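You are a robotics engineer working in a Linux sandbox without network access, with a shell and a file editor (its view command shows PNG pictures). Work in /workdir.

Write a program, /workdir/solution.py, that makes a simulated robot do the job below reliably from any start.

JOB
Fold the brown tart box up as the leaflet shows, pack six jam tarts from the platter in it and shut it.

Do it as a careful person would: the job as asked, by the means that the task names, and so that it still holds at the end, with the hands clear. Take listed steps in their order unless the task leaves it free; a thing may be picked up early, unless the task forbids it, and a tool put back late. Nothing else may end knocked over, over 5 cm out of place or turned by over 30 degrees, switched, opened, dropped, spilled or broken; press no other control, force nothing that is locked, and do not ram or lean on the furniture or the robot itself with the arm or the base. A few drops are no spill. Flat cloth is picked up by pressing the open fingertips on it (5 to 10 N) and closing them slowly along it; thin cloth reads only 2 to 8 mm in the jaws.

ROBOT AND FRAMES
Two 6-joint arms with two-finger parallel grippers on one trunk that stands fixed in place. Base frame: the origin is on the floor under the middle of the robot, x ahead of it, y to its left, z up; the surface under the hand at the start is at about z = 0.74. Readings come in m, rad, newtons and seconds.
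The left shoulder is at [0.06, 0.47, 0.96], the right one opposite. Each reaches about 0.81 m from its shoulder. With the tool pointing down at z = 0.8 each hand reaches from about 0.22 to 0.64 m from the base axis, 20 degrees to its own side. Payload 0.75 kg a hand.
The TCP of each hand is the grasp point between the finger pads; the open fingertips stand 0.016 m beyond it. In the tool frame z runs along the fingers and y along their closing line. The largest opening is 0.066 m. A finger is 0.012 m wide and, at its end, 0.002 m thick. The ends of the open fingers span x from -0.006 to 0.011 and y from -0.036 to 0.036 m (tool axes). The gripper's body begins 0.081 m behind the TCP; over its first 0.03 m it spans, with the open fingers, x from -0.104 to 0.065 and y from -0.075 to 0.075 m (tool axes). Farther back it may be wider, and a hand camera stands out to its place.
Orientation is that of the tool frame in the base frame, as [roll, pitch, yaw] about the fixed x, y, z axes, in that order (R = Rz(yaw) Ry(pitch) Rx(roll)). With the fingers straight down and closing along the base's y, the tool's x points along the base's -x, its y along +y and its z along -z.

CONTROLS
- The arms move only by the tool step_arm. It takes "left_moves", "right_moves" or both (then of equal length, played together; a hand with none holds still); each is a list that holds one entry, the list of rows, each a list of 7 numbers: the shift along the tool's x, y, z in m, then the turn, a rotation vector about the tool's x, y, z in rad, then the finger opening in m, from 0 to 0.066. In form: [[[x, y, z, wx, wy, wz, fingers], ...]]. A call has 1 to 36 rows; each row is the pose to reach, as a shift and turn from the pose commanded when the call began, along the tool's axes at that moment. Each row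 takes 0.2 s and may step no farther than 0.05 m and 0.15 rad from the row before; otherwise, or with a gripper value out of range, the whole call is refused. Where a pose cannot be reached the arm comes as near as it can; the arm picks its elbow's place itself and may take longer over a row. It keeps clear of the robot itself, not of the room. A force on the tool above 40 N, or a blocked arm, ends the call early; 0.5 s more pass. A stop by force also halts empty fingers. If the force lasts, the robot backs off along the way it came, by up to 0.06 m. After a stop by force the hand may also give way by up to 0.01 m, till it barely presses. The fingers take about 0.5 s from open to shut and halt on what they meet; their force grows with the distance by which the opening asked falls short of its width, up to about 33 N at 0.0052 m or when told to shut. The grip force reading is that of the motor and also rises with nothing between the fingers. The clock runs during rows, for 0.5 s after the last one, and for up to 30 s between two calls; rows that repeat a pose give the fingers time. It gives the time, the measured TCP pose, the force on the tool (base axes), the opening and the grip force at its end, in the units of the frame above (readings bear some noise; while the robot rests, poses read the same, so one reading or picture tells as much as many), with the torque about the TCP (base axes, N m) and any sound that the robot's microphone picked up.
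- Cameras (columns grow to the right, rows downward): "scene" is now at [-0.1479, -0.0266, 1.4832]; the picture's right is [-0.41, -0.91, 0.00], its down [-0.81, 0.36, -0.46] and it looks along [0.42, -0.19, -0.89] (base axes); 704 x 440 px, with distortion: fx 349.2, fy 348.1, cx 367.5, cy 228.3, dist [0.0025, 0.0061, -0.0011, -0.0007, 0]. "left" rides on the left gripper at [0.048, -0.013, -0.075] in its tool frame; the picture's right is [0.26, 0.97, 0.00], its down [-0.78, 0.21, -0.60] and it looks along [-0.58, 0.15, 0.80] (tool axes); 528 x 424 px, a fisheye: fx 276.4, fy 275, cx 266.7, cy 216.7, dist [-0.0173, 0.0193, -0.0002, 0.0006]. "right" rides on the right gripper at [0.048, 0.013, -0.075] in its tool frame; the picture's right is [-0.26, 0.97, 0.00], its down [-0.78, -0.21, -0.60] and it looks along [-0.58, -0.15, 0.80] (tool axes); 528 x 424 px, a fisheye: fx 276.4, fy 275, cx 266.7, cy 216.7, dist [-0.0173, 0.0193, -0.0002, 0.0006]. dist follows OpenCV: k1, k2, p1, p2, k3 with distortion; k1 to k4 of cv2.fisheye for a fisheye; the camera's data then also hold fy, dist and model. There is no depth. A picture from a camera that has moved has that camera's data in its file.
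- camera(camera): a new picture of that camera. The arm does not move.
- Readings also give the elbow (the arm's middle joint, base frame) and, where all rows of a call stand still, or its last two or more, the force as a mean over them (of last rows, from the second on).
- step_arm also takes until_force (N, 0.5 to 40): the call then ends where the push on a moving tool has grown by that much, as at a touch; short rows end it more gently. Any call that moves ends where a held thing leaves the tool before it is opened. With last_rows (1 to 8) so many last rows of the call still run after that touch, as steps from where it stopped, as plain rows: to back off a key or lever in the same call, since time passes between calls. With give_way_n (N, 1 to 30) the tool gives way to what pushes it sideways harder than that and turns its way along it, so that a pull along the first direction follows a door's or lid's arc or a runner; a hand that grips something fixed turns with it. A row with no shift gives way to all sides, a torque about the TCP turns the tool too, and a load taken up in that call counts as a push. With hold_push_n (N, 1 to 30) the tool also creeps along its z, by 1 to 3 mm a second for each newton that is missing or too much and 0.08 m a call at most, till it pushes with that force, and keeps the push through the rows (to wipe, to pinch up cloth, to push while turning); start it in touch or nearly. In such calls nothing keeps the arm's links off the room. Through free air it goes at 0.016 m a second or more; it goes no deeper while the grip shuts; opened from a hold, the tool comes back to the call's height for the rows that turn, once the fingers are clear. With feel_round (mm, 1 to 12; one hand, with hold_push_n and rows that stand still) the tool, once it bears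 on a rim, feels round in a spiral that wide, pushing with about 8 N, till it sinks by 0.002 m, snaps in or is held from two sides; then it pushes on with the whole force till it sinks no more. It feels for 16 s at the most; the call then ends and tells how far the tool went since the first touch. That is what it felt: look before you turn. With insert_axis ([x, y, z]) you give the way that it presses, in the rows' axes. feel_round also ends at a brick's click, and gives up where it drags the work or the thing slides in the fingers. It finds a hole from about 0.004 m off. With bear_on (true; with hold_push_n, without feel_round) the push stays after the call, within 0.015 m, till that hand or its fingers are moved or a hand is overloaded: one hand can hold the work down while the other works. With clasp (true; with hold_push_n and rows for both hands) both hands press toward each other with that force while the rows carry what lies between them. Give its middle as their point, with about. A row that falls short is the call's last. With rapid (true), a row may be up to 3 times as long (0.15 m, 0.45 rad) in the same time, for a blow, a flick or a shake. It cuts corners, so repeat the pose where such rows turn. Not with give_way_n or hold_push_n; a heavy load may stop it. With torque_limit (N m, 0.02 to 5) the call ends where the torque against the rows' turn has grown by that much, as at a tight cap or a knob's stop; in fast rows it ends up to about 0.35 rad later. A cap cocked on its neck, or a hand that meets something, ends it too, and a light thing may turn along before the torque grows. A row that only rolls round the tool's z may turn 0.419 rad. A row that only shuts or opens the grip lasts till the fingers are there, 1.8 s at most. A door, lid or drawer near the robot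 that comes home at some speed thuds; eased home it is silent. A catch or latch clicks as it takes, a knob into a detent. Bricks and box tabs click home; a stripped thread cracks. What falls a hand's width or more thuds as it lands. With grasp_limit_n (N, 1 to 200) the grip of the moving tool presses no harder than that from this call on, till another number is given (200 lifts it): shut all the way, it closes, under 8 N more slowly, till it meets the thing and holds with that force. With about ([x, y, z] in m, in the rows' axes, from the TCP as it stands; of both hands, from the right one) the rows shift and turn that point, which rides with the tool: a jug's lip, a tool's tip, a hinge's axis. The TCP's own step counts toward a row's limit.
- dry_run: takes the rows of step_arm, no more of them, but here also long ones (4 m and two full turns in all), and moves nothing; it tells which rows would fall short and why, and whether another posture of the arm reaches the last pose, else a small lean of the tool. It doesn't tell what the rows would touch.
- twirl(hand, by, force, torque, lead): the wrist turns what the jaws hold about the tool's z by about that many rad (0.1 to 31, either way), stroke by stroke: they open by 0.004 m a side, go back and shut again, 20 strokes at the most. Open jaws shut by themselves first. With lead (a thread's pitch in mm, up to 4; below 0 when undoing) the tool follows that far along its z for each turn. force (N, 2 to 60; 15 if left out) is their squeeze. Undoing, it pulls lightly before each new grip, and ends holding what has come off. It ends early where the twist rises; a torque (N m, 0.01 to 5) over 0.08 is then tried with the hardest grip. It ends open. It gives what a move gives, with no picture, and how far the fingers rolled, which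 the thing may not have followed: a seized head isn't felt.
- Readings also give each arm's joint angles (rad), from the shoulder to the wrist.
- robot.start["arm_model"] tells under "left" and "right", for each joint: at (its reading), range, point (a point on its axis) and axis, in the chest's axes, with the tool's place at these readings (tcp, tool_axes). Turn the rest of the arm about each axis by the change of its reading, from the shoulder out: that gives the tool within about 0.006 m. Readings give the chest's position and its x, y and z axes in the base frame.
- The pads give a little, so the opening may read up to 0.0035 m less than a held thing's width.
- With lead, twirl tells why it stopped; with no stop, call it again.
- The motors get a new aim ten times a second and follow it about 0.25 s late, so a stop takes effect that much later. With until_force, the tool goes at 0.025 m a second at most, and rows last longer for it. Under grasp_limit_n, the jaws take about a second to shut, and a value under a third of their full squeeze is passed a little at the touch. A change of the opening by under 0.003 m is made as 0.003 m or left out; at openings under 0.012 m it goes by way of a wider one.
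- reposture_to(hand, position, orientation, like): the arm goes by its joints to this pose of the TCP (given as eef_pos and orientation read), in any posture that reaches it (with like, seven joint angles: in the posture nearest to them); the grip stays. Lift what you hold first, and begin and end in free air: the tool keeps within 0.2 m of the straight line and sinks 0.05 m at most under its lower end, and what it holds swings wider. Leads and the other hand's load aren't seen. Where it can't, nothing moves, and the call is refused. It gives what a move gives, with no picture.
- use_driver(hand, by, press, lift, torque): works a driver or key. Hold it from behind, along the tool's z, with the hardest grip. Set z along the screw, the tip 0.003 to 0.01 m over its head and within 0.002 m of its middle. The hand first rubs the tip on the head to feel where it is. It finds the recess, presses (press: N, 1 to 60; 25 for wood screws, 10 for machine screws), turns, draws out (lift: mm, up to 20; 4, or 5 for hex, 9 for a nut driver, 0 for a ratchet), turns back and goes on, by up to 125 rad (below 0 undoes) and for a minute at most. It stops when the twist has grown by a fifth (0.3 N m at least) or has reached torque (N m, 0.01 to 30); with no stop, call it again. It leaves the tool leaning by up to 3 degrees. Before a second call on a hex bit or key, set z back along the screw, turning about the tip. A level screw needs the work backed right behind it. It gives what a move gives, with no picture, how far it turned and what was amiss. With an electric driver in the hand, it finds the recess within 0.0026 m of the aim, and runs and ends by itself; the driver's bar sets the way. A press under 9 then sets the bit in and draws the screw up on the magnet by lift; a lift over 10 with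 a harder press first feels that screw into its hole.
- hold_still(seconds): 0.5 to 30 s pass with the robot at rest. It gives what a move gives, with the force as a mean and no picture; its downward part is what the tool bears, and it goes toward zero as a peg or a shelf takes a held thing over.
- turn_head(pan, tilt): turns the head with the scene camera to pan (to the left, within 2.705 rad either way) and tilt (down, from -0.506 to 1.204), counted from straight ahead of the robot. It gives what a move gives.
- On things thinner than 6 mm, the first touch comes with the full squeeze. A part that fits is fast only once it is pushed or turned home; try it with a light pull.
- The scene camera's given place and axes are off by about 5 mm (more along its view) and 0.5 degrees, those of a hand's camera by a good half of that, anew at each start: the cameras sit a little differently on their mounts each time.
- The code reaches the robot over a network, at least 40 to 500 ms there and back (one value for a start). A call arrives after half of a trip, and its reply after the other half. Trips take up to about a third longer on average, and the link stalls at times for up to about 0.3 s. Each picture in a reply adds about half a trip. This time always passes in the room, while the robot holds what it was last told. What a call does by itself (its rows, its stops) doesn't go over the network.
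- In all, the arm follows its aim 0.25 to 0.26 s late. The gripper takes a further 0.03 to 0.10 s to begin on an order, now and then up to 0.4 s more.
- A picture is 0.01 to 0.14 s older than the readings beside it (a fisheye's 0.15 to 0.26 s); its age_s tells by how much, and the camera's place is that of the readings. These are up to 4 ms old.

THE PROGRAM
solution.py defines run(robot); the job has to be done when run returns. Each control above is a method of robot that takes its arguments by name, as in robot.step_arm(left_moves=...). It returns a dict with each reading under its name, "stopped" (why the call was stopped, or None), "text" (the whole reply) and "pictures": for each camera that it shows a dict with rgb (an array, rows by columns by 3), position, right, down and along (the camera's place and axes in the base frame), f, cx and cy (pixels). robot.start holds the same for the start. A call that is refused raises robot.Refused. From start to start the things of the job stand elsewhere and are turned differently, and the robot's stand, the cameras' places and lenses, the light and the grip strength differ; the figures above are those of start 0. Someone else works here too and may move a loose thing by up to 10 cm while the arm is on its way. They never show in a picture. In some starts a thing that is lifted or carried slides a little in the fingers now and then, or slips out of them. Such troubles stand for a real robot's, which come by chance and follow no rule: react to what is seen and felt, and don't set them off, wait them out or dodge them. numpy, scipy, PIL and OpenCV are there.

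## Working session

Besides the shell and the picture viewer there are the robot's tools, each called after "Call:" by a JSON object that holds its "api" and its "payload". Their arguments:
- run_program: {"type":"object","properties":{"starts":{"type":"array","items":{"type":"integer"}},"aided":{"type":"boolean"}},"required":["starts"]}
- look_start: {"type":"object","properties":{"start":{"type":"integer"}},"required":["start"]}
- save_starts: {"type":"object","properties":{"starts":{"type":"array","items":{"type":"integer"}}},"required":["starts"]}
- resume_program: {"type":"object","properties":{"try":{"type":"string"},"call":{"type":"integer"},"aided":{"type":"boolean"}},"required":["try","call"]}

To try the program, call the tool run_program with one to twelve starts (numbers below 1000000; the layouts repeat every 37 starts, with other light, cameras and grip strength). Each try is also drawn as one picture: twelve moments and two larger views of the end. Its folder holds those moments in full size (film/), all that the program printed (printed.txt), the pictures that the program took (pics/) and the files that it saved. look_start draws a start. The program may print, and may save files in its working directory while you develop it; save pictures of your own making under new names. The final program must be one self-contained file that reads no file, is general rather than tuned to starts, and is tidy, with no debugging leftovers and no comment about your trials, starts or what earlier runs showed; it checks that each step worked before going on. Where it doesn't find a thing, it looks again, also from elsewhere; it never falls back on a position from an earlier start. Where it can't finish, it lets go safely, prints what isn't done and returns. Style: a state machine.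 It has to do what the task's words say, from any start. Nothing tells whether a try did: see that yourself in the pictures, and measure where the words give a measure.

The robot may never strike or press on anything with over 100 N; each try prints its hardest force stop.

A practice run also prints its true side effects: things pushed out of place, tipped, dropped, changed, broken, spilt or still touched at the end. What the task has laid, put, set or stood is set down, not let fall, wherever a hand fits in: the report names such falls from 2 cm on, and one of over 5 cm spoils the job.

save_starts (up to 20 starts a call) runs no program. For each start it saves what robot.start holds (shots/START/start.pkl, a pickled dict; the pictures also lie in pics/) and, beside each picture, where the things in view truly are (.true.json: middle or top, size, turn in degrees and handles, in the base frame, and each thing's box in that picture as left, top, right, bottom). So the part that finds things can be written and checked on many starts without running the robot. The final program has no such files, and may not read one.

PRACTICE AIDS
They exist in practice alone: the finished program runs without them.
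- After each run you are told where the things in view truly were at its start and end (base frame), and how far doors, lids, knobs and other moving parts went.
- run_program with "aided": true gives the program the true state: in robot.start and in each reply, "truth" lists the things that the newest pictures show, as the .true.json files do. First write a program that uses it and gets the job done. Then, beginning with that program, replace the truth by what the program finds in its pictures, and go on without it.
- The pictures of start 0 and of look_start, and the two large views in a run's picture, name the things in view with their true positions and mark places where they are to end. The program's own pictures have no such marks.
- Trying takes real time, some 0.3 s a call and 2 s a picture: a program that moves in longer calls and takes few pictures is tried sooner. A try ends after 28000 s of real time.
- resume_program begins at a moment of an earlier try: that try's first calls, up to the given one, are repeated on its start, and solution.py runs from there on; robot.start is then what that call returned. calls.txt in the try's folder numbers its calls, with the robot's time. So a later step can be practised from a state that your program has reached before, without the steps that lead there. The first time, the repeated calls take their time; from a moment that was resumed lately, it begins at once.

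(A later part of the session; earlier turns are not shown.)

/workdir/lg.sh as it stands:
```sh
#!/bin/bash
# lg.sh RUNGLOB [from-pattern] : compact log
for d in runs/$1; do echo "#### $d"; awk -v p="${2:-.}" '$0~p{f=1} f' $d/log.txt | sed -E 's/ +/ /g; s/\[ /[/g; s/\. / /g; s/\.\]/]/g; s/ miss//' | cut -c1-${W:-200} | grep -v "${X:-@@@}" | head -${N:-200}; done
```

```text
start 7: the program ran to its end; ended at 1198 s after 660 calls; force stops 0; side effects: none; picture: runs/147_start7/film.png
truly, at the start (base frame, m): brown tart box middle [0.412, -0.185, 0.741], turned 153.0 degrees; jam tart middle [0.566, 0.185, 0.761], turned -50.0 degrees; brown tart box inside top [0.411, -0.187, 0.743], turned 153.0 degrees; jam tart middle [0.441, 0.179, 0.761], turned -110.0 degrees; jam tart middle [0.374, 0.241, 0.761], turned -97.0 degrees; jam tart middle [0.432, 0.3, 0.761], turned -85.0 degrees; jam tart middle [0.496, 0.247, 0.761], turned -127.0 degrees; jam tart middle [0.507, 0.122, 0.761], turned -87.0 degrees; brown tart box right side middle [0.307, -0.131, 0.741], turned to 0.0 degrees (shut 90.0, open 0.0); brown tart box front wall middle [0.469, -0.076, 0.741], turned to -0.0 degrees (shut 90.0, open 0.0); brown tart box wall top middle [0.48, -0.054, 0.741], turned to 0.0 degrees (shut 90.0, open 0.0); brown tart box right front ear middle [0.365, -0.02, 0.741], turned to 0.0 degrees (shut 90.0, open 0.0); brown tart box inner wall middle [0.492, -0.032, 0.741], turned to 0.0 degrees (shut 90.0, open 0.0); brown tart box left side middle [0.517, -0.24, 0.741], turned to 0.0 degrees (shut 90.0, open 0.0); brown tart box back wall middle [0.355, -0.295, 0.741], turned to -0.0 degrees (shut 90.0, open 0.0); brown tart box left front ear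 middle [0.575, -0.129, 0.741], turned to -0.0 degrees (shut 90.0, open 0.0)
truly, at the end (base frame, m): brown tart box inside top [0.402, -0.151, 0.743], turned 180.0 degrees; brown tart box back wall middle [0.401, -0.252, 0.763], turned to 87.2 degrees (shut 90.0, open 0.0); brown tart box lid middle [0.402, -0.156, 0.781], turned to 94.7 degrees (shut 90.0, open 0.0); brown tart box right lid wing middle [0.309, -0.153, 0.764], turned to 89.9 degrees (shut 90.0, open 0.0); brown tart box right side middle [0.305, -0.148, 0.763], turned to 89.4 degrees (shut 90.0, open 0.0)
truly, parts that move: brown tart box right side turns from 90 (shut) to 0 (open) degrees: 0 at the start, -0.1 to 135 on the way, 89.4 at the end; brown tart box front wall turns from 90 (shut) to 0 (open) degrees: -0 at the start, -0 to 90.7 on the way, 89.4 at the end; brown tart box wall top turns from 90 (shut) to 0 (open) degrees: 0 at the start, 0 to 82.9 on the way, 82.7 at the end; brown tart box right front ear turns from 90 (shut) to 0 (open) degrees: 0 at the start, -0.8 to 90.5 on the way, 89.5 at the end; brown tart box inner wall turns from 90 (shut) to 0 (open) degrees: 0 at the start, 0 to 125.8 on the way, 96.4 at the end; brown tart box left side turns from 90 (shut) to 0 (open) degrees: 0 at the start, -0.1 to 135.9 on the way, 89.4 at the end; brown tart box back wall turns from 90 (shut) to 0 (open) degrees: -0 at the start, -0.3 to 90.6 on the way, 87.2 at the end; brown tart box left front ear turns from 90 (shut) to 0 (open) degrees: -0 at the start, -1.4 to 90.1 on the way, 89.5 at the end

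start 8: the program ran to its end; ended at 644 s after 437 calls; force stops 1, the hardest at 40 N; side effects: none; picture: runs/147_start8/film.png
truly, at the start (base frame, m): brown tart box middle [0.434, -0.112, 0.741], turned 176.0 degrees; jam tart middle [0.464, 0.348, 0.761], turned 64.0 degrees; brown tart box inside top [0.434, -0.113, 0.743], turned 176.0 degrees; jam tart middle [0.493, 0.266, 0.761], turned 40.0 degrees; jam tart middle [0.381, 0.322, 0.761], turned 100.0 degrees; jam tart middle [0.52, 0.179, 0.761], turned 54.0 degrees; jam tart middle [0.411, 0.234, 0.761], turned 24.0 degrees; jam tart middle [0.44, 0.156, 0.761], turned 66.0 degrees; brown tart box right side middle [0.316, -0.104, 0.741], turned to 0.0 degrees (shut 90.0, open 0.0); brown tart box right front ear middle [0.324, 0.021, 0.741], turned to 0.0 degrees (shut 90.0, open 0.0); platter middle [0.451, 0.251, 0.745], turned 19.0 degrees; brown tart box front wall middle [0.441, 0.011, 0.741], turned to -0.0 degrees (shut 90.0, open 0.0); brown tart box wall top middle [0.443, 0.036, 0.741], turned to 0.0 degrees (shut 90.0, open 0.0); brown tart box inner wall middle [0.444, 0.061, 0.741], turned to 0.0 degrees (shut 90.0, open 0.0); brown tart box right back ear middle [0.309, -0.227, 0.741], turned to 0.0 degrees (shut 90.0, open 0.0); brown tart box back wall middle [0.426, -0.235, 0.741], turned to -0.0 degrees (shut 90.0, open 0.0)
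truly, at the end (base frame, m): brown tart box middle [0.444, -0.18, 0.742], turned -168.0 degrees; jam tart middle [0.464, 0.348, 0.761], turned 64.0 degrees; jam tart middle [0.493, 0.266, 0.761], turned 40.0 degrees; jam tart middle [0.381, 0.322, 0.761], turned 100.0 degrees; jam tart middle [0.52, 0.179, 0.761], turned 54.0 degrees; jam tart middle [0.411, 0.234, 0.761], turned 24.0 degrees; jam tart middle [0.44, 0.156, 0.761], turned 66.0 degrees; brown tart box right front ear middle [0.336, -0.085, 0.769], turned to 49.4 degrees (shut 90.0, open 0.0); brown tart box right side middle [0.342, -0.202, 0.762], turned to 69.4 degrees (shut 90.0, open 0.0); brown tart box front wall middle [0.418, -0.06, 0.744], turned to 7.0 degrees (shut 90.0, open 0.0); brown tart box wall top middle [0.412, -0.036, 0.747], turned to 1.2 degrees (shut 90.0, open 0.0); brown tart box right back ear middle [0.386, -0.295, 0.77], turned to 86.4 degrees (shut 90.0, open 0.0); brown tart box inner wall middle [0.407, -0.012, 0.751], turned to 1.3 degrees (shut 90.0, open 0.0); brown tart box left front ear middle [0.5, -0.054, 0.77], turned to 62.3 degrees (shut 90.0, open 0.0); brown tart box back wall middle [0.471, -0.3, 0.742], turned to -0.0 degrees (shut 90.0, open 0.0); brown tart box left side middle [0.546, -0.158, 0.762], turned to 68.7 degrees (shut 90.0, open 0.0)
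truly, parts that move: brown tart box right side turns from 90 (shut) to 0 (open) degrees: 0 at the start, 0 to 134.6 on the way, 69.4 at the end; brown tart box right front ear turns from 90 (shut) to 0 (open) degrees: 0 at the start, -0.3 to 64.1 on the way, 49.4 at the end; brown tart box front wall turns from 90 (shut) to 0 (open) degrees: -0 at the start, -0 to 7.1 on the way, 7 at the end; brown tart box wall top turns from 90 (shut) to 0 (open) degrees: 0 at the start, 0 to 1.3 on the way, 1.2 at the end; brown tart box inner wall turns from 90 (shut) to 0 (open) degrees: 0 at the start, 0 to 1.4 on the way, 1.3 at the end; brown tart box right back ear turns from 90 (shut) to 0 (open) degrees: 0 at the start, 0 to 165.6 on the way, 86.4 at the end; brown tart box back wall turns from 90 (shut) to 0 (open) degrees: -0 at the start, -0.2 to 0.7 on the way, -0 at the end; brown tart box left side turns from 90 (shut) to 0 (open) degrees: 0 at the start, -0.1 to 135.4 on the way, 68.7 at the end
Trying again, as the right hand was stopped (stopped in row 3 (right hand): the force on the tool passed its limit at 40 N (the readings are from after the stop); the commanded pose is now the measured one).

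start 10: the program ran to its end; ended at 1208 s after 706 calls; force stops 1, the hardest at 43 N; side effects: none; picture: runs/147_start10/film.png
truly, at the start (base frame, m): brown tart box middle [0.401, -0.143, 0.741], turned -176.0 degrees; jam tart middle [0.5, 0.207, 0.761], turned 73.0 degrees; brown tart box inside top [0.401, -0.145, 0.743], turned -176.0 degrees; jam tart middle [0.321, 0.296, 0.761], turned 120.0 degrees; jam tart middle [0.445, 0.28, 0.761], turned 60.0 degrees; jam tart middle [0.379, 0.223, 0.761], turned 43.0 degrees; jam tart middle [0.39, 0.347, 0.761], turned 83.0 degrees; jam tart middle [0.433, 0.159, 0.761], turned 85.0 degrees; platter middle [0.411, 0.252, 0.745], turned 39.0 degrees; brown tart box front wall middle [0.392, -0.02, 0.741], turned to -0.0 degrees (shut 90.0, open 0.0); brown tart box wall top middle [0.39, 0.004, 0.741], turned to 0.0 degrees (shut 90.0, open 0.0); brown tart box inner wall middle [0.388, 0.029, 0.741], turned to 0.0 degrees (shut 90.0, open 0.0); brown tart box right front ear middle [0.274, -0.027, 0.741], turned to 0.0 degrees (shut 90.0, open 0.0); brown tart box right side middle [0.283, -0.152, 0.741], turned to 0.0 degrees (shut 90.0, open 0.0); brown tart box left front ear middle [0.51, -0.01, 0.741], turned to 0.0 degrees (shut 90.0, open 0.0); brown tart box left side middle [0.519, -0.135, 0.741], turned to 0.0 degrees (shut 90.0, open 0.0)
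truly, at the end (base frame, m): brown tart box inside top [0.404, -0.155, 0.743], turned 180.0 degrees; brown tart box back wall middle [0.403, -0.256, 0.763], turned to 87.2 degrees (shut 90.0, open 0.0); platter middle [0.411, 0.252, 0.745], turned 39.0 degrees; brown tart box lid middle [0.404, -0.16, 0.781], turned to 94.7 degrees (shut 90.0, open 0.0); brown tart box right lid wing middle [0.312, -0.157, 0.764], turned to 92.4 degrees (shut 90.0, open 0.0); brown tart box right side middle [0.307, -0.152, 0.763], turned to 89.4 degrees (shut 90.0, open 0.0)
truly, parts that move: brown tart box front wall turns from 90 (shut) to 0 (open) degrees: -0 at the start, -0 to 90.7 on the way, 89.3 at the end; brown tart box wall top turns from 90 (shut) to 0 (open) degrees: 0 at the start, 0 to 87.1 on the way, 86.6 at the end; brown tart box inner wall turns from 90 (shut) to 0 (open) degrees: 0 at the start, 0 to 125.5 on the way, 92.6 at the end; brown tart box right front ear turns from 90 (shut) to 0 (open) degrees: 0 at the start, 0 to 90 on the way, 89.5 at the end; brown tart box right side turns from 90 (shut) to 0 (open) degrees: 0 at the start, 0 to 133.5 on the way, 89.4 at the end; brown tart box left front ear turns from 90 (shut) to 0 (open) degrees: 0 at the start, -1.8 to 90.1 on the way, 89.5 at the end; brown tart box left side turns from 90 (shut) to 0 (open) degrees: 0 at the start, -0.1 to 136.4 on the way, 89.4 at the end; brown tart box back wall turns from 90 (shut) to 0 (open) degrees: -0 at the start, -0.4 to 90.6 on the way, 87.2 at the end
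Trying again, as the right hand was stopped (stopped in row 27 (right hand): the force on the tool passed its limit at 43 N (the readings are from after the stop); the commanded pose is now the measured one).

start 11: the program ran to its end; ended at 1390 s after 676 calls; force stops 0; side effects: none; picture: runs/147_start11/film.png
truly, at the start (base frame, m): brown tart box middle [0.378, -0.281, 0.741], turned 152.0 degrees; jam tart middle [0.452, 0.209, 0.761], turned -148.0 degrees; brown tart box inside top [0.377, -0.282, 0.743], turned 152.0 degrees; jam tart middle [0.348, 0.146, 0.761], turned -173.0 degrees; jam tart middle [0.41, 0.037, 0.761], turned -113.0 degrees; jam tart middle [0.327, 0.062, 0.761], turned -150.0 degrees; jam tart middle [0.433, 0.128, 0.761], turned 170.0 degrees; jam tart middle [0.373, 0.234, 0.761], turned -160.0 degrees; brown tart box right front ear middle [0.332, -0.115, 0.741], turned to 0.0 degrees (shut 90.0, open 0.0); brown tart box wall top middle [0.447, -0.15, 0.741], turned to 0.0 degrees (shut 90.0, open 0.0); brown tart box front wall middle [0.435, -0.172, 0.741], turned to -0.0 degrees (shut 90.0, open 0.0); brown tart box inner wall middle [0.458, -0.128, 0.741], turned to 0.0 degrees (shut 90.0, open 0.0); brown tart box right side middle [0.273, -0.226, 0.741], turned to 0.0 degrees (shut 90.0, open 0.0); platter middle [0.391, 0.136, 0.745], turned 166.0 degrees; brown tart box left front ear middle [0.541, -0.225, 0.741], turned to 0.0 degrees (shut 90.0, open 0.0); brown tart box right back ear middle [0.216, -0.334, 0.741], turned to 0.0 degrees (shut 90.0, open 0.0)
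truly, at the end (base frame, m): brown tart box inside top [0.39, -0.159, 0.743], turned 178.0 degrees; brown tart box back wall middle [0.387, -0.26, 0.763], turned to 87.2 degrees (shut 90.0, open 0.0); brown tart box lid middle [0.389, -0.164, 0.781], turned to 94.7 degrees (shut 90.0, open 0.0); brown tart box right lid wing middle [0.298, -0.159, 0.764], turned to 90.5 degrees (shut 90.0, open 0.0); brown tart box right side middle [0.293, -0.154, 0.763], turned to 89.4 degrees (shut 90.0, open 0.0)
truly, parts that move: brown tart box right front ear turns from 90 (shut) to 0 (open) degrees: 0 at the start, 0 to 90 on the way, 89.5 at the end; brown tart box wall top turns from 90 (shut) to 0 (open) degrees: 0 at the start, 0 to 81.9 on the way, 81.7 at the end; brown tart box front wall turns from 90 (shut) to 0 (open) degrees: -0 at the start, -0 to 90.7 on the way, 89.4 at the end; brown tart box inner wall turns from 90 (shut) to 0 (open) degrees: 0 at the start, 0 to 125.6 on the way, 97.3 at the end; brown tart box right side turns from 90 (shut) to 0 (open) degrees: 0 at the start, 0 to 129.3 on the way, 89.4 at the end; brown tart box left front ear turns from 90 (shut) to 0 (open) degrees: 0 at the start, -0.2 to 90 on the way, 89.5 at the end; brown tart box right back ear turns from 90 (shut) to 0 (open) degrees: 0 at the start, 0 to 166.3 on the way, 88.4 at the end; brown tart box lid turns from 90 (shut) to 0 (open) degrees: 0 at the start, -5 to 94.7 on the way, 94.7 at the end

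start 12: the program ran to its end; ended at 1465 s after 689 calls; force stops 0; side effects: none; picture: runs/147_start12/film.png
truly, at the start (base frame, m): brown tart box middle [0.381, -0.302, 0.741], turned 146.0 degrees; jam tart middle [0.306, 0.094, 0.761], turned 19.0 degrees; brown tart box inside top [0.381, -0.304, 0.743], turned 146.0 degrees; jam tart middle [0.386, 0.252, 0.761], turned 54.0 degrees; jam tart middle [0.378, 0.052, 0.761], turned 7.0 degrees; jam tart middle [0.422, 0.132, 0.761], turned -6.0 degrees; jam tart middle [0.343, 0.169, 0.761], turned -23.0 degrees; jam tart middle [0.461, 0.209, 0.761], turned 17.0 degrees; platter middle [0.382, 0.152, 0.745], turned -27.0 degrees; brown tart box right front ear middle [0.355, -0.132, 0.741], turned to 0.0 degrees (shut 90.0, open 0.0); brown tart box right side middle [0.284, -0.236, 0.741], turned to 0.0 degrees (shut 90.0, open 0.0); brown tart box front wall middle [0.451, -0.201, 0.741], turned to -0.0 degrees (shut 90.0, open 0.0); brown tart box wall top middle [0.465, -0.18, 0.741], turned to 0.0 degrees (shut 90.0, open 0.0); brown tart box inner wall middle [0.479, -0.16, 0.741], turned to 0.0 degrees (shut 90.0, open 0.0); brown tart box right back ear middle [0.215, -0.337, 0.741], turned to 0.0 degrees (shut 90.0, open 0.0)
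truly, at the end (base frame, m): brown tart box inside top [0.394, -0.154, 0.743], turned 179.0 degrees; brown tart box back wall middle [0.393, -0.255, 0.763], turned to 87.5 degrees (shut 90.0, open 0.0); brown tart box lid middle [0.394, -0.159, 0.781], turned to 94.4 degrees (shut 90.0, open 0.0); brown tart box right lid wing middle [0.302, -0.156, 0.764], turned to 91.6 degrees (shut 90.0, open 0.0); brown tart box right side middle [0.297, -0.151, 0.763], turned to 89.4 degrees (shut 90.0, open 0.0)
truly, parts that move: brown tart box right front ear turns from 90 (shut) to 0 (open) degrees: 0 at the start, -1 to 90 on the way, 89.5 at the end; brown tart box right side turns from 90 (shut) to 0 (open) degrees: 0 at the start, 0 to 135.1 on the way, 89.4 at the end; brown tart box front wall turns from 90 (shut) to 0 (open) degrees: -0 at the start, -0 to 90.7 on the way, 89.4 at the end; brown tart box wall top turns from 90 (shut) to 0 (open) degrees: 0 at the start, 0 to 81.6 on the way, 81.4 at the end; brown tart box inner wall turns from 90 (shut) to 0 (open) degrees: 0 at the start, 0 to 125.7 on the way, 97.5 at the end; brown tart box right back ear turns from 90 (shut) to 0 (open) degrees: 0 at the start, -0.3 to 167.1 on the way, 88.9 at the end; brown tart box lid turns from 90 (shut) to 0 (open) degrees: 0 at the start, -7.2 to 94.4 on the way, 94.4 at the end; brown tart box back wall turns from 90 (shut) to 0 (open) degrees: -0 at the start, -0.5 to 90.6 on the way, 87.5 at the end

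start 13: the program ran to its end; ended at 1347 s after 735 calls; force stops 0; side effects: none; picture: runs/147_start13/film.png
truly, at the start (base frame, m): brown tart box middle [0.477, -0.269, 0.741], turned -162.0 degrees; jam tart middle [0.48, 0.184, 0.761], turned -158.0 degrees; brown tart box inside top [0.477, -0.271, 0.743], turned -162.0 degrees; jam tart middle [0.366, 0.14, 0.761], turned 177.0 degrees; jam tart middle [0.447, 0.107, 0.761], turned 160.0 degrees; jam tart middle [0.408, 0.022, 0.761], turned -124.0 degrees; jam tart middle [0.331, 0.062, 0.761], turned -160.0 degrees; jam tart middle [0.407, 0.223, 0.761], turned -170.0 degrees; platter middle [0.407, 0.123, 0.745], turned 155.0 degrees; brown tart box right front ear middle [0.327, -0.185, 0.741], turned to 0.0 degrees (shut 90.0, open 0.0); brown tart box inner wall middle [0.425, -0.104, 0.741], turned to 0.0 degrees (shut 90.0, open 0.0); brown tart box wall top middle [0.432, -0.128, 0.741], turned to 0.0 degrees (shut 90.0, open 0.0); brown tart box front wall middle [0.44, -0.151, 0.741], turned to -0.0 degrees (shut 90.0, open 0.0); brown tart box right side middle [0.364, -0.305, 0.741], turned to 0.0 degrees (shut 90.0, open 0.0); brown tart box left front ear middle [0.552, -0.114, 0.741], turned to 0.0 degrees (shut 90.0, open 0.0)
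truly, at the end (base frame, m): brown tart box inside top [0.403, -0.157, 0.743], turned 180.0 degrees; brown tart box back wall middle [0.403, -0.258, 0.763], turned to 87.3 degrees (shut 90.0, open 0.0); brown tart box lid middle [0.403, -0.162, 0.781], turned to 94.7 degrees (shut 90.0, open 0.0); brown tart box right lid wing middle [0.312, -0.159, 0.764], turned to 93.1 degrees (shut 90.0, open 0.0); brown tart box right side middle [0.307, -0.155, 0.763], turned to 89.4 degrees (shut 90.0, open 0.0)
truly, parts that move: brown tart box right front ear turns from 90 (shut) to 0 (open) degrees: 0 at the start, -0.6 to 91.3 on the way, 89.5 at the end; brown tart box inner wall turns from 90 (shut) to 0 (open) degrees: 0 at the start, 0 to 125.6 on the way, 96.7 at the end; brown tart box wall top turns from 90 (shut) to 0 (open) degrees: 0 at the start, -0.6 to 82.4 on the way, 82.3 at the end; brown tart box front wall turns from 90 (shut) to 0 (open) degrees: -0 at the start, -0 to 90.7 on the way, 89.4 at the end; brown tart box right side turns from 90 (shut) to 0 (open) degrees: 0 at the start, 0 to 134.8 on the way, 89.4 at the end; brown tart box left front ear turns from 90 (shut) to 0 (open) degrees: 0 at the start, -1.6 to 90.1 on the way, 89.5 at the end; brown tart box right back ear turns from 90 (shut) to 0 (open) degrees: 0 at the start, -0.1 to 163.8 on the way, 86.9 at the end; brown tart box right lid wing turns from 90 (shut) to 0 (open) degrees: 0 at the start, 0 to 172 on the way, 93.1 at the end
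Trying again, as the inner wall didn't fold down against the front wall.

start 19: the program ran to its end; ended at 1389 s after 778 calls; force stops 0; side effects: none; picture: runs/147_start19/film.png
truly, at the start (base frame, m): brown tart box middle [0.352, -0.292, 0.741], turned 176.0 degrees; jam tart middle [0.385, 0.033, 0.761], turned -61.0 degrees; brown tart box inside top [0.352, -0.293, 0.743], turned 176.0 degrees; jam tart middle [0.47, 0.046, 0.761], turned -37.0 degrees; jam tart middle [0.368, 0.119, 0.761], turned -77.0 degrees; jam tart middle [0.286, 0.105, 0.761], turned -35.0 degrees; jam tart middle [0.294, 0.023, 0.761], turned -47.0 degrees; jam tart middle [0.461, 0.133, 0.761], turned -1.0 degrees; brown tart box front wall middle [0.36, -0.169, 0.741], turned to -0.0 degrees (shut 90.0, open 0.0); brown tart box wall top middle [0.362, -0.144, 0.741], turned to 0.0 degrees (shut 90.0, open 0.0); brown tart box left front ear middle [0.478, -0.174, 0.741], turned to 0.0 degrees (shut 90.0, open 0.0); brown tart box inner wall middle [0.363, -0.119, 0.741], turned to 0.0 degrees (shut 90.0, open 0.0); brown tart box left side middle [0.47, -0.299, 0.741], turned to 0.0 degrees (shut 90.0, open 0.0); brown tart box right front ear middle [0.242, -0.159, 0.741], turned to 0.0 degrees (shut 90.0, open 0.0); brown tart box right side middle [0.234, -0.284, 0.741], turned to 0.0 degrees (shut 90.0, open 0.0); platter middle [0.377, 0.077, 0.745], turned -82.0 degrees
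truly, at the end (base frame, m): brown tart box inside top [0.395, -0.159, 0.743], turned -180.0 degrees; brown tart box back wall middle [0.395, -0.26, 0.763], turned to 87.2 degrees (shut 90.0, open 0.0); brown tart box lid middle [0.395, -0.164, 0.781], turned to 94.7 degrees (shut 90.0, open 0.0); brown tart box right lid wing middle [0.304, -0.162, 0.764], turned to 93.6 degrees (shut 90.0, open 0.0); brown tart box right side middle [0.298, -0.158, 0.763], turned to 89.4 degrees (shut 90.0, open 0.0)
truly, parts that move: brown tart box front wall turns from 90 (shut) to 0 (open) degrees: -0 at the start, -0 to 90.6 on the way, 89.3 at the end; brown tart box wall top turns from 90 (shut) to 0 (open) degrees: 0 at the start, -0.9 to 86.4 on the way, 86 at the end; brown tart box left front ear turns from 90 (shut) to 0 (open) degrees: 0 at the start, -0.4 to 90.1 on the way, 89.5 at the end; brown tart box inner wall turns from 90 (shut) to 0 (open) degrees: 0 at the start, 0 to 128 on the way, 93.2 at the end; brown tart box left side turns from 90 (shut) to 0 (open) degrees: 0 at the start, -0.1 to 134.3 on the way, 89.4 at the end; brown tart box right front ear turns from 90 (shut) to 0 (open) degrees: 0 at the start, -0.2 to 90.7 on the way, 89.5 at the end; brown tart box right side turns from 90 (shut) to 0 (open) degrees: 0 at the start, 0 to 134.3 on the way, 89.4 at the end; brown tart box back wall turns from 90 (shut) to 0 (open) degrees: -0 at the start, -0.4 to 90.6 on the way, 87.2 at the end
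Trying again, as the inner wall didn't fold down against the front wall.
Trying again, as the box isn't where it was.
Trying again, as a tart isn't where it should be.

start 33: the program ran to its end; ended at 765 s after 458 calls; force stops 1, the hardest at 40 N; side effects: none; picture: runs/147_start33/film.png
truly, at the start (base frame, m): brown tart box middle [0.311, -0.258, 0.741], turned 159.0 degrees; jam tart middle [0.477, 0.076, 0.761], turned 75.0 degrees; brown tart box inside top [0.31, -0.26, 0.743], turned 159.0 degrees; jam tart middle [0.356, 0.089, 0.761], turned 45.0 degrees; jam tart middle [0.42, 0.148, 0.761], turned 61.0 degrees; jam tart middle [0.295, 0.16, 0.761], turned 121.0 degrees; jam tart middle [0.411, 0.026, 0.761], turned 87.0 degrees; jam tart middle [0.364, 0.214, 0.761], turned 85.0 degrees; platter middle [0.387, 0.119, 0.745], turned 40.0 degrees; brown tart box front wall middle [0.354, -0.142, 0.741], turned to -0.0 degrees (shut 90.0, open 0.0); brown tart box wall top middle [0.363, -0.119, 0.741], turned to 0.0 degrees (shut 90.0, open 0.0); brown tart box inner wall middle [0.371, -0.096, 0.741], turned to 0.0 degrees (shut 90.0, open 0.0); brown tart box right front ear middle [0.244, -0.099, 0.741], turned to 0.0 degrees (shut 90.0, open 0.0); brown tart box right side middle [0.2, -0.217, 0.741], turned to 0.0 degrees (shut 90.0, open 0.0); brown tart box left front ear middle [0.465, -0.182, 0.741], turned to 0.0 degrees (shut 90.0, open 0.0); brown tart box left side middle [0.421, -0.299, 0.741], turned to 0.0 degrees (shut 90.0, open 0.0)
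truly, at the end (base frame, m): brown tart box middle [0.4, -0.208, 0.742], turned 155.0 degrees; jam tart middle [0.484, 0.118, 0.761], turned 79.0 degrees; brown tart box inside top [0.4, -0.209, 0.743], turned 155.0 degrees; jam tart middle [0.363, 0.121, 0.761], turned 49.0 degrees; jam tart middle [0.422, 0.186, 0.761], turned 66.0 degrees; jam tart middle [0.297, 0.188, 0.761], turned 126.0 degrees; jam tart middle [0.422, 0.063, 0.761], turned 91.0 degrees; jam tart middle [0.361, 0.247, 0.761], turned 89.0 degrees; brown tart box left side middle [0.495, -0.251, 0.762], turned to 70.3 degrees (shut 90.0, open 0.0); brown tart box right side middle [0.293, -0.159, 0.742], turned to 0.2 degrees (shut 90.0, open 0.0); brown tart box front wall middle [0.452, -0.096, 0.742], turned to 0.2 degrees (shut 90.0, open 0.0); brown tart box back wall middle [0.349, -0.32, 0.742], turned to 0.0 degrees (shut 90.0, open 0.0); brown tart box left front ear middle [0.547, -0.137, 0.762], turned to -1.3 degrees (shut 90.0, open 0.0); brown tart box left back ear middle [0.441, -0.361, 0.763], turned to 7.2 degrees (shut 90.0, open 0.0); brown tart box wall top middle [0.462, -0.073, 0.742], turned to -0.0 degrees (shut 90.0, open 0.0); brown tart box inner wall middle [0.472, -0.051, 0.742], turned to -0.0 degrees (shut 90.0, open 0.0)
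truly, parts that move: brown tart box front wall turns from 90 (shut) to 0 (open) degrees: -0 at the start, -0 to 0.3 on the way, 0.2 at the end; brown tart box wall top turns from 90 (shut) to 0 (open) degrees: 0 at the start, 0 to 0 on the way, -0 at the end; brown tart box inner wall turns from 90 (shut) to 0 (open) degrees: 0 at the start, 0 to 0 on the way, -0 at the end; brown tart box right front ear turns from 90 (shut) to 0 (open) degrees: 0 at the start, 0 to 0.4 on the way, 0.4 at the end; brown tart box right side turns from 90 (shut) to 0 (open) degrees: 0 at the start, 0 to 0.2 on the way, 0.2 at the end; brown tart box left front ear turns from 90 (shut) to 0 (open) degrees: 0 at the start, -1.4 to 0 on the way, -1.3 at the end; brown tart box left side turns from 90 (shut) to 0 (open) degrees: 0 at the start, -0.1 to 135.7 on the way, 70.3 at the end; brown tart box back wall turns from 90 (shut) to 0 (open) degrees: -0 at the start, -0 to 0.1 on the way, 0 at the end
Trying again, as there is no room to work on the box.
Trying again, as there is no room to work on the box.
Trying again, as there is no room to work on the box.
Trying again, as there is no room to work on the box.
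Trying again, as there is no room to work on the box.
Trying again, as the right hand was stopped (stopped in row 3 (right hand): the force on the tool passed its limit at 40 N (the readings are from after the stop); the commanded pose is now the measured one).
Trying again, as there is no room to work on the box.
Trying again, as there is no room to work on the box.
Trying again, as there is no room to work on the box.

start 34: the program ran to its end; ended at 1347 s after 676 calls; force stops 0; side effects: none; picture: runs/147_start34/film.png
truly, at the start (base frame, m): brown tart box middle [0.297, -0.303, 0.741], turned -174.0 degrees; jam tart middle [0.379, 0.13, 0.761], turned -123.0 degrees; brown tart box inside top [0.298, -0.304, 0.743], turned -174.0 degrees; jam tart middle [0.327, 0.206, 0.761], turned -110.0 degrees; jam tart middle [0.447, 0.184, 0.761], turned -140.0 degrees; jam tart middle [0.43, 0.061, 0.761], turned -100.0 degrees; jam tart middle [0.502, 0.109, 0.761], turned -63.0 degrees; jam tart middle [0.397, 0.251, 0.761], turned -98.0 degrees; platter middle [0.414, 0.157, 0.745], turned -144.0 degrees; brown tart box inner wall middle [0.278, -0.131, 0.741], turned to 0.0 degrees (shut 90.0, open 0.0); brown tart box wall top middle [0.281, -0.155, 0.741], turned to 0.0 degrees (shut 90.0, open 0.0); brown tart box left front ear middle [0.401, -0.165, 0.741], turned to 0.0 degrees (shut 90.0, open 0.0); brown tart box front wall middle [0.284, -0.18, 0.741], turned to -0.0 degrees (shut 90.0, open 0.0); brown tart box right front ear middle [0.166, -0.191, 0.741], turned to 0.0 degrees (shut 90.0, open 0.0); brown tart box left side middle [0.415, -0.29, 0.741], turned to 0.0 degrees (shut 90.0, open 0.0); brown tart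 box right side middle [0.18, -0.316, 0.741], turned to 0.0 degrees (shut 90.0, open 0.0)
truly, at the end (base frame, m): brown tart box inside top [0.396, -0.15, 0.743], turned -179.0 degrees; brown tart box back wall middle [0.398, -0.251, 0.763], turned to 87.2 degrees (shut 90.0, open 0.0); brown tart box lid middle [0.397, -0.156, 0.781], turned to 94.7 degrees (shut 90.0, open 0.0); brown tart box right lid wing middle [0.305, -0.154, 0.764], turned to 90.9 degrees (shut 90.0, open 0.0); brown tart box right side middle [0.3, -0.15, 0.763], turned to 89.4 degrees (shut 90.0, open 0.0)
truly, parts that move: brown tart box inner wall turns from 90 (shut) to 0 (open) degrees: 0 at the start, 0 to 124.9 on the way, 98 at the end; brown tart box wall top turns from 90 (shut) to 0 (open) degrees: 0 at the start, 0 to 81.1 on the way, 80.9 at the end; brown tart box left front ear turns from 90 (shut) to 0 (open) degrees: 0 at the start, -1.6 to 90 on the way, 89.5 at the end; brown tart box front wall turns from 90 (shut) to 0 (open) degrees: -0 at the start, -0 to 90.7 on the way, 89.4 at the end; brown tart box right front ear turns from 90 (shut) to 0 (open) degrees: 0 at the start, 0 to 90 on the way, 89.5 at the end; brown tart box left side turns from 90 (shut) to 0 (open) degrees: 0 at the start, -0.1 to 136.2 on the way, 89.4 at the end; brown tart box right side turns from 90 (shut) to 0 (open) degrees: 0 at the start, 0 to 128.8 on the way, 89.4 at the end; brown tart box back wall turns from 90 (shut) to 0 (open) degrees: -0 at the start, -0.5 to 90.6 on the way, 87.2 at the end
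Trying again, as the right hand was stopped (out of reach).
Trying again, as the right hand was stopped (out of reach).
```

```bash
cd /workdir; X="do [lr] \(arrive\|let_go\|lift_off\)" N=400 W=230 ./lg.sh "147_start2" "== raise_sides" | awk 'NR<=135' | cut -c1-210
```

```text
#### runs/147_start2
 41 54.1 == raise_sides
 41 54.1 > pinch_up -1 -1 ear
 44 58.0 fit sr [100 96] at [403.7 -245.7 0.6] err [11.7 -0.7 -0.4] 
 45 60.2 do r pinch_up 1775 [-1.3 2.4 -0.3] w 66.0/64 sq 0 F [1 1 2]
 47 63.8 do r pinch_up 1777 [-1.3 -1.3 -0.6] w 57.5/51 sq 6 F [-2 0 19]
 48 66.5 do r pinch_up 1780 [-1.1 -3.2 -0.1] w 54.2/46 sq 7 F [-3 -2 22]
 49 68.7 do r pinch_up 1783 [-1.2 -5.2 0.3] w 51.2/42 sq 4 F [-2 -6 22]
 50 70.2 do r pinch_up 1787 [-0.8 -1.1 0.3] w 52.3/42 sq 7 F [-2 -1 22]
 51 72.2 do r pinch_up 1789 [0.4 0.8 -1.6] w 63.4/63 sq 0 F [-1 0 -2]
 53 72.2 fit sr [100 90] at [404.3 -246.1 0.4] err [11.3 -1.1 0.4] nbe17/20
 53 72.2 == raise_sides
 53 72.2 > pinch_up -1 -1 lever
 56 76.8 fit sr [100 100] at [405.3 -246.5 0.5] err [12.3 -1.5 0.5] nbe18/20
 57 79.0 do r pinch_up 1775 [-0.6 -0.9 -0.3] w 58.4/59 sq 0 F [1 -1 2]
 59 82.9 do r pinch_up 1777 [-1.2 0.1 -0.3] w 53.0/46 sq 9 F [-2 -1 19]
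 60 85.1 do r pinch_up 1780 [-1.8 0.5 -0.1] w 50.1/42 sq 7 F [-5 -1 20]
 61 86.7 do r pinch_up 1783 [-4 0.6 -0.9] w 44.1/38 sq 3 F [-8 -1 20]
 62 88.1 do r pinch_up 1787 [-1.3 0.1 0.2] w 44.9/35 sq 5 F [-3 -1 15]
 63 90.1 do r pinch_up 1789 [0 -1 1.8] w 56.3/56 sq 0 F [0 -0 -2]
 65 90.1 fit sr [100 93] at [408.2 -245.5 0.8] err [12.2 -0.5 -0.2] ns12/14 nbe17/19
 65 90.1 == raise_sides
 65 90.1 > pinch_up -1 -1 wall
 68 92.8 fit sr [100 93] at [408.5 -245.4 0.8] err [12.5 -0.4 -0.2] ns12/14 nbe18/19
 69 94.9 do r pinch_up 1775 [-0.1 0.2 -1.1] w 60.3/60 sq 0 F [0 -0 1]
 73 100.6 do r pinch_up 1777 [0.1 -0.6 -0.3] w 55.5/47 sq 9 F [-2 -2 16]
 74 102.8 do r pinch_up 1780 [-2.6 -0.5 -1.1] w 47.2/44 sq 4 F [-4 -1 14]
 75 104.4 do r pinch_up 1783 [-7 -0.6 -0.2] w 42.4/35 sq 6 F [-10 -4 24]
 76 105.9 do r pinch_up 1787 [-1.9 -0.5 0.6] w 43.2/33 sq 8 F [-4 -0 19]
 77 107.9 do r pinch_up 1789 [0.7 0.6 1.1] w 54.2/54 sq 0 F [0 -0 -2]
 79 107.9 fit sr [99 100] at [415.2 -244.9 0.8] err [12.2 -0.9 -0.2] ns23/26 nbe18/19
 79 107.9 == raise_sides
 79 107.9 > pinch_up -1 -1 wall
 82 110.8 fit sr [100 95] at [415.6 -244.8 0.7] err [12.6 -0.8 -0.3] ns23/26 nbe19/19
 83 112.9 do r pinch_up 1775 [1.2 -1.9 -1.2] w 57.2/58 sq 0 F [-0 -0 1]
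 88 119.6 do r pinch_up 1777 [-1.5 -1.1 -0.2] w 46.8/45 sq 9 F [-0 -1 16]
 89 122.1 do r pinch_up 1780 [-4.8 -0.7 -0.7] w 38.9/36 sq 7 F [-6 -1 17]
 90 124.2 do r pinch_up 1783 [-9.1 -0.3 -0 ] w 34.5/27 sq 4 F [-12 -3 24]
 91 125.7 do r pinch_up 1787 [-1.4 -0.1 0.6] w 34.8/26 sq 6 F [-3 0 15]
 92 127.7 do r pinch_up 1789 [0.9 -0.7 0.9] w 46.3/46 sq 0 F [-1 -0 -2]
 94 127.7 fit sr [99 100] at [419.4 -243.4 0.9] err [12.4 -0.4 -0.1] ns34/36 nbe20/19
 94 127.7 == raise_sides
 94 127.7 > crease_side -1 -1
 97 130.6 fit sr [100 97] at [419.5 -243.5 0.9] err [12.5 -0.5 -0.1] ns35/36 nbe20/19
 98 132.9 do r crease_side 1811 [-1.4 -0.7 -1.1] w 49.3/50 sq 0 F [-0 1 1]
 100 136.6 do r crease_side 1813 [0.8 -0.5 1.4] w 3.8/0 sq 10 F [-1 0 -2]
 101 140.0 do r crease_side 1818 [0.6 0.1 1.5] w 3.9/0 sq 10 F [-2 -0 2]
 102 142.4 do r crease_side 1819 [-1.5 0.7 0.2] w 2.9/0 sq 7 F [3 0 -2]
 105 144.8 fit sr [98 97] at [421.1 -246.4 0.4] err [11.1 -1.4 0.4] ns67/66 nbe7/6
 105 144.8 == raise_sides
 105 144.8 > move_box [425 -210 -104.7]
 109 153.6 fit sr [100 87] at [421.7 -247.4 0.4] err [11.7 -2.4 0.4] ns68/66 nbe6/6
 110 155.8 do r move_box 1640 [-1.3 2 -2.4] w 25.7/26 sq 0 F [-2 -1 2]
 115 161.7 do r take_card 1350 [-1.1 -1.5 -0.5] w 1.8/0 sq 34 F [0 -0 3]
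 116 163.3 do r move_box 1643 [-0.5 -1.7 -0.5] w 1.8/0 sq 33 F [-1 -3 3]
 119 165.8 fit sr [100 83] at [424.9 -210 -6 ] err [10.9 -2 -0 ] ns68/66 nbe6/6
 119 165.8 > pinch_up 1 -1 ear
 122 170.8 fit sr [100 99] at [425.1 -208.9 -6.1] err [11.1 -0.9 -0.1] ns68/66 nbe6/6
 123 172.9 do r pinch_up 1775 [-1.4 -0.8 2.2] w 64.7/64 sq 0 F [0 0 2]
 128 180.1 do r pinch_up 1777 [0.2 0.5 -0.3] w 58.2/51 sq 7 F [-3 -2 22]
 129 182.8 do r pinch_up 1780 [0.1 -0.3 0.2] w 56.3/47 sq 5 F [-4 -3 21]
 130 184.9 do r pinch_up 1783 [-0.1 -0.5 0.5] w 54.6/44 sq 4 F [-5 -3 22]
 131 186.3 do r pinch_up 1787 [0.2 -1.9 0.5] w 55.3/46 sq 6 F [-0 -1 15]
 132 188.3 do r pinch_up 1789 [-0.1 -0.9 -0.3] w 65.3/66 sq 0 F [0 0 -2]
 134 188.3 fit sr [100 97] at [425.8 -207.3 -6 ] err [10.8 -0.3 -0 ] fbe19/21 ns68 nbe6/6
 134 188.3 == raise_sides
 134 188.3 > pinch_up 1 -1 lever
 137 192.8 fit sr [100 97] at [426.1 -208.2 -6.1] err [11.1 -1.2 -0.1] fbe20/21 ns68 nbe6/6
 138 195.2 do r pinch_up 1775 [0.9 1.5 -1.2] w 58.2/59 sq 0 F [-4 -1 2]
 141 199.8 do r pinch_up 1777 [-1.6 -1.4 -0.3] w 54.3/46 sq 9 F [2 -0 17]
 142 202.7 do r pinch_up 1780 [0.4 -2.7 -0.5] w 44.9/43 sq 6 F [5 1 12]
 143 204.3 do r pinch_up 1783 [-0.2 -2 -2.6] w 32.6/33 sq 0 F [-2 -3 18]
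 144 205.7 do r pinch_up 1787 [-4.1 -1.8 -1 ] w 24.4/24 sq 0 F [-3 -1 12]
 145 207.8 do r pinch_up 1789 [-0 2.3 -0.2] w 44.7/45 sq 0 F [-0 0 -2]
 147 207.8 fit sr [99 99] at [423.6 -207.3 -6.4] err [11.6 -1.3 -0.4] fs4/4 fbe19/20 ns68 nbe6/6
 147 207.8 == raise_sides
 147 207.8 > pinch_up 1 -1 lever
 150 210.6 fit sr [100 96] at [423.3 -207 -6.4] err [11.3 -1 -0.4] fs4/4 fbe19/20 ns68 nbe6/6
 151 212.7 do r pinch_up 1775 [-0.9 0.6 1.4] w 58.8/59 sq 0 F [-4 -1 1]
 154 217.4 do r pinch_up 1777 [-2.1 -1.9 -0.2] w 54.5/46 sq 9 F [1 0 22]
 155 220.1 do r pinch_up 1780 [-0.8 -2.5 -1.2] w 42.8/44 sq 0 F [-2 -0 20]
 156 221.7 do r pinch_up 1783 [2.1 -2.2 -1.9] w 30.3/31 sq 0 F [2 1 14]
 157 223.2 do r pinch_up 1787 [-3 -2.2 -0.9] w 22.0/21 sq 0 F [-2 -2 12]
 158 225.3 do r pinch_up 1789 [1.9 1.4 1.3] w 42.6/42 sq 0 F [0 0 -2]
 160 225.3 fit sr [100 98] at [423.1 -206.8 -6.5] err [11.1 -0.8 -0.5] fs5/5 fbe19/20 ns68 nbe6/6
 160 225.3 == raise_sides
 160 225.3 > pinch_up 1 -1 lever
 163 228.0 fit sr [100 96] at [422.9 -206.8 -6.5] err [10.9 -0.8 -0.5] fs5/5 fbe19/20 ns68 nbe6/6
 164 230.2 do r pinch_up 1775 [-0.5 0.4 1.3] w 58.6/59 sq 0 F [-4 -1 2]
 166 233.8 do r pinch_up 1777 [-0.9 -0.2 -0.1] w 52.6/46 sq 9 F [-1 0 21]
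 167 236.9 do r pinch_up 1780 [3 -0.7 0.3] w 44.7/42 sq 5 F [5 2 15]
 168 239.0 do r pinch_up 1783 [5.2 -2 0.8] w 39.6/33 sq 4 F [7 0 14]
 169 240.5 ! step_arm ['stopped in row 3 (right hand): the held thing left the tool; the commanded pose is now the measured one']
 169 240.5 do r pinch_up 1787 [-5.2 -1.4 1.3] w 29.6/31 sq 0 F [-2 -0 4]
 170 242.9 do r pinch_up 1789 [0.3 -0.5 0.1] w 51.7/52 sq 0 F [-0 -0 -2]
 172 242.9 fit sr [100 98] at [414.3 -204.7 -7.6] err [11.3 -1.7 -0.6] fs9/8 fbe20/19 ns68 nbe6/6
 172 242.9 == raise_sides
 172 242.9 > pinch_up 1 -1 lever
 175 245.6 fit sr [100 98] at [414.5 -204.7 -7.5] err [11.5 -1.7 -0.5] fs9/8 fbe20/19 ns68 nbe6/6
 176 248.1 do r pinch_up 1775 [0.3 -0 1.2] w 58.8/58 sq 0 F [-4 -2 0]
 181 254.9 do r pinch_up 1777 [-0.8 -0.9 0.1] w 51.7/45 sq 8 F [-1 -1 23]
 182 257.5 do r pinch_up 1780 [2.4 -2 0.4] w 44.6/41 sq 6 F [6 2 16]
 183 259.6 do r pinch_up 1783 [5.4 -2.8 1.3] w 40.6/33 sq 3 F [7 1 15]
 184 261.1 do r pinch_up 1787 [-2.6 -5.2 -2.9] w 37.1/32 sq 4 F [1 -2 10]
 185 263.1 do r pinch_up 1789 [0.4 -1 -0.4] w 52.3/53 sq 0 F [0 -0 -2]
 187 263.1 fit sr [100 97] at [407.4 -201.3 -8.4] err [11.4 -1.3 -0.4] fs16/15 fbe22/21 ns68 nbe6/6
 187 263.1 == raise_sides
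 187 263.1 > pinch_up 1 -1 wall
 190 265.9 fit sr [100 97] at [407.1 -200.9 -8.4] err [11.1 -0.9 -0.4] fs16/15 fbe21/21 ns68 nbe6/6
 191 268.1 do r pinch_up 1775 [-2.1 -1.4 -1.4] w 60.2/59 sq 0 F [-3 -2 1]
 195 273.7 do r pinch_up 1777 [-0.3 0.9 0.4] w 51.0/46 sq 10 F [0 -1 21]
 196 276.0 do r pinch_up 1780 [1 0.6 0.7] w 47.5/40 sq 9 F [-1 -0 23]
 197 277.6 do r pinch_up 1783 [4.6 -0.3 0 ] w 38.2/36 sq 5 F [8 3 14]
 198 279.0 do r pinch_up 1787 [0.5 -0.7 1.7] w 38.5/29 sq 6 F [2 1 12]
 199 281.0 do r pinch_up 1789 [-0.2 0.5 -0.1] w 50.7/50 sq 0 F [0 0 -2]
 201 281.0 fit sr [100 96] at [399.8 -200.4 -8.7] err [11.8 -1.4 0.3] fs28/28 fbe21/21 ns68 nbe6/6
 201 281.0 == raise_sides
 201 281.0 > pinch_up 1 -1 wall
 204 284.1 fit sr [100 97] at [399.2 -200.2 -8.7] err [11.2 -1.2 0.3] fs29/28 fbe21/21 ns68 nbe6/6
 205 286.6 do r pinch_up 1775 [-1.4 -2.2 -0.9] w 55.6/56 sq 0 F [-2 -1 1]
 208 291.2 do r pinch_up 1777 [-1.4 0.2 0.2] w 46.5/43 sq 8 F [-2 -1 22]
 209 293.8 do r pinch_up 1780 [1.5 -0.3 0.1] w 37.7/36 sq 5 F [3 1 17]
 210 295.4 do r pinch_up 1783 [5.6 -1.2 1 ] w 31.1/26 sq 6 F [6 2 16]
 211 296.8 do r pinch_up 1787 [-0.5 -2 0.9] w 30.0/22 sq 3 F [-2 -1 16]
 212 298.8 do r pinch_up 1789 [-0.9 0.4 -1.7] w 42.6/43 sq 0 F [-0 0 -2]
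 214 298.8 fit sr [100 99] at [393.8 -200.1 -8.8] err [11.8 -1.1 0.2] fs39/38 fbe20/21 ns68 nbe6/6
 214 298.8 == raise_sides
 214 298.8 > crease_side 1 -1
 217 302.1 fit sr [100 98] at [393.4 -200.3 -8.8] err [11.4 -1.3 0.2] fs39/38 fbe22/21 ns68 nbe6/6
 218 304.4 do r crease_side 1811 [-2.6 0.5 -1.7] w 47.6/48 sq 0 F [1 -1 1]
 222 310.1 do r crease_side 1813 [2.4 -1.3 0.3] w 4.2/0 sq 9 F [4 2 -1]
 223 313.5 do r crease_side 1818 [1.8 0.5 4 ] w 3.9/0 sq 8 F [1 0 8]
 224 316.1 do r crease_side 1819 [-1.1 -1.1 -0.3] w 2.9/0 sq 4 F [-4 -1 1]
 227 318.6 fit sr [100 99] at [390.6 -204.3 -7.9] err [10.6 -2.3 0.1] fs67/67 fbe9/8 ns69/65 nbe6/6
 227 318.6 == raise_sides
```

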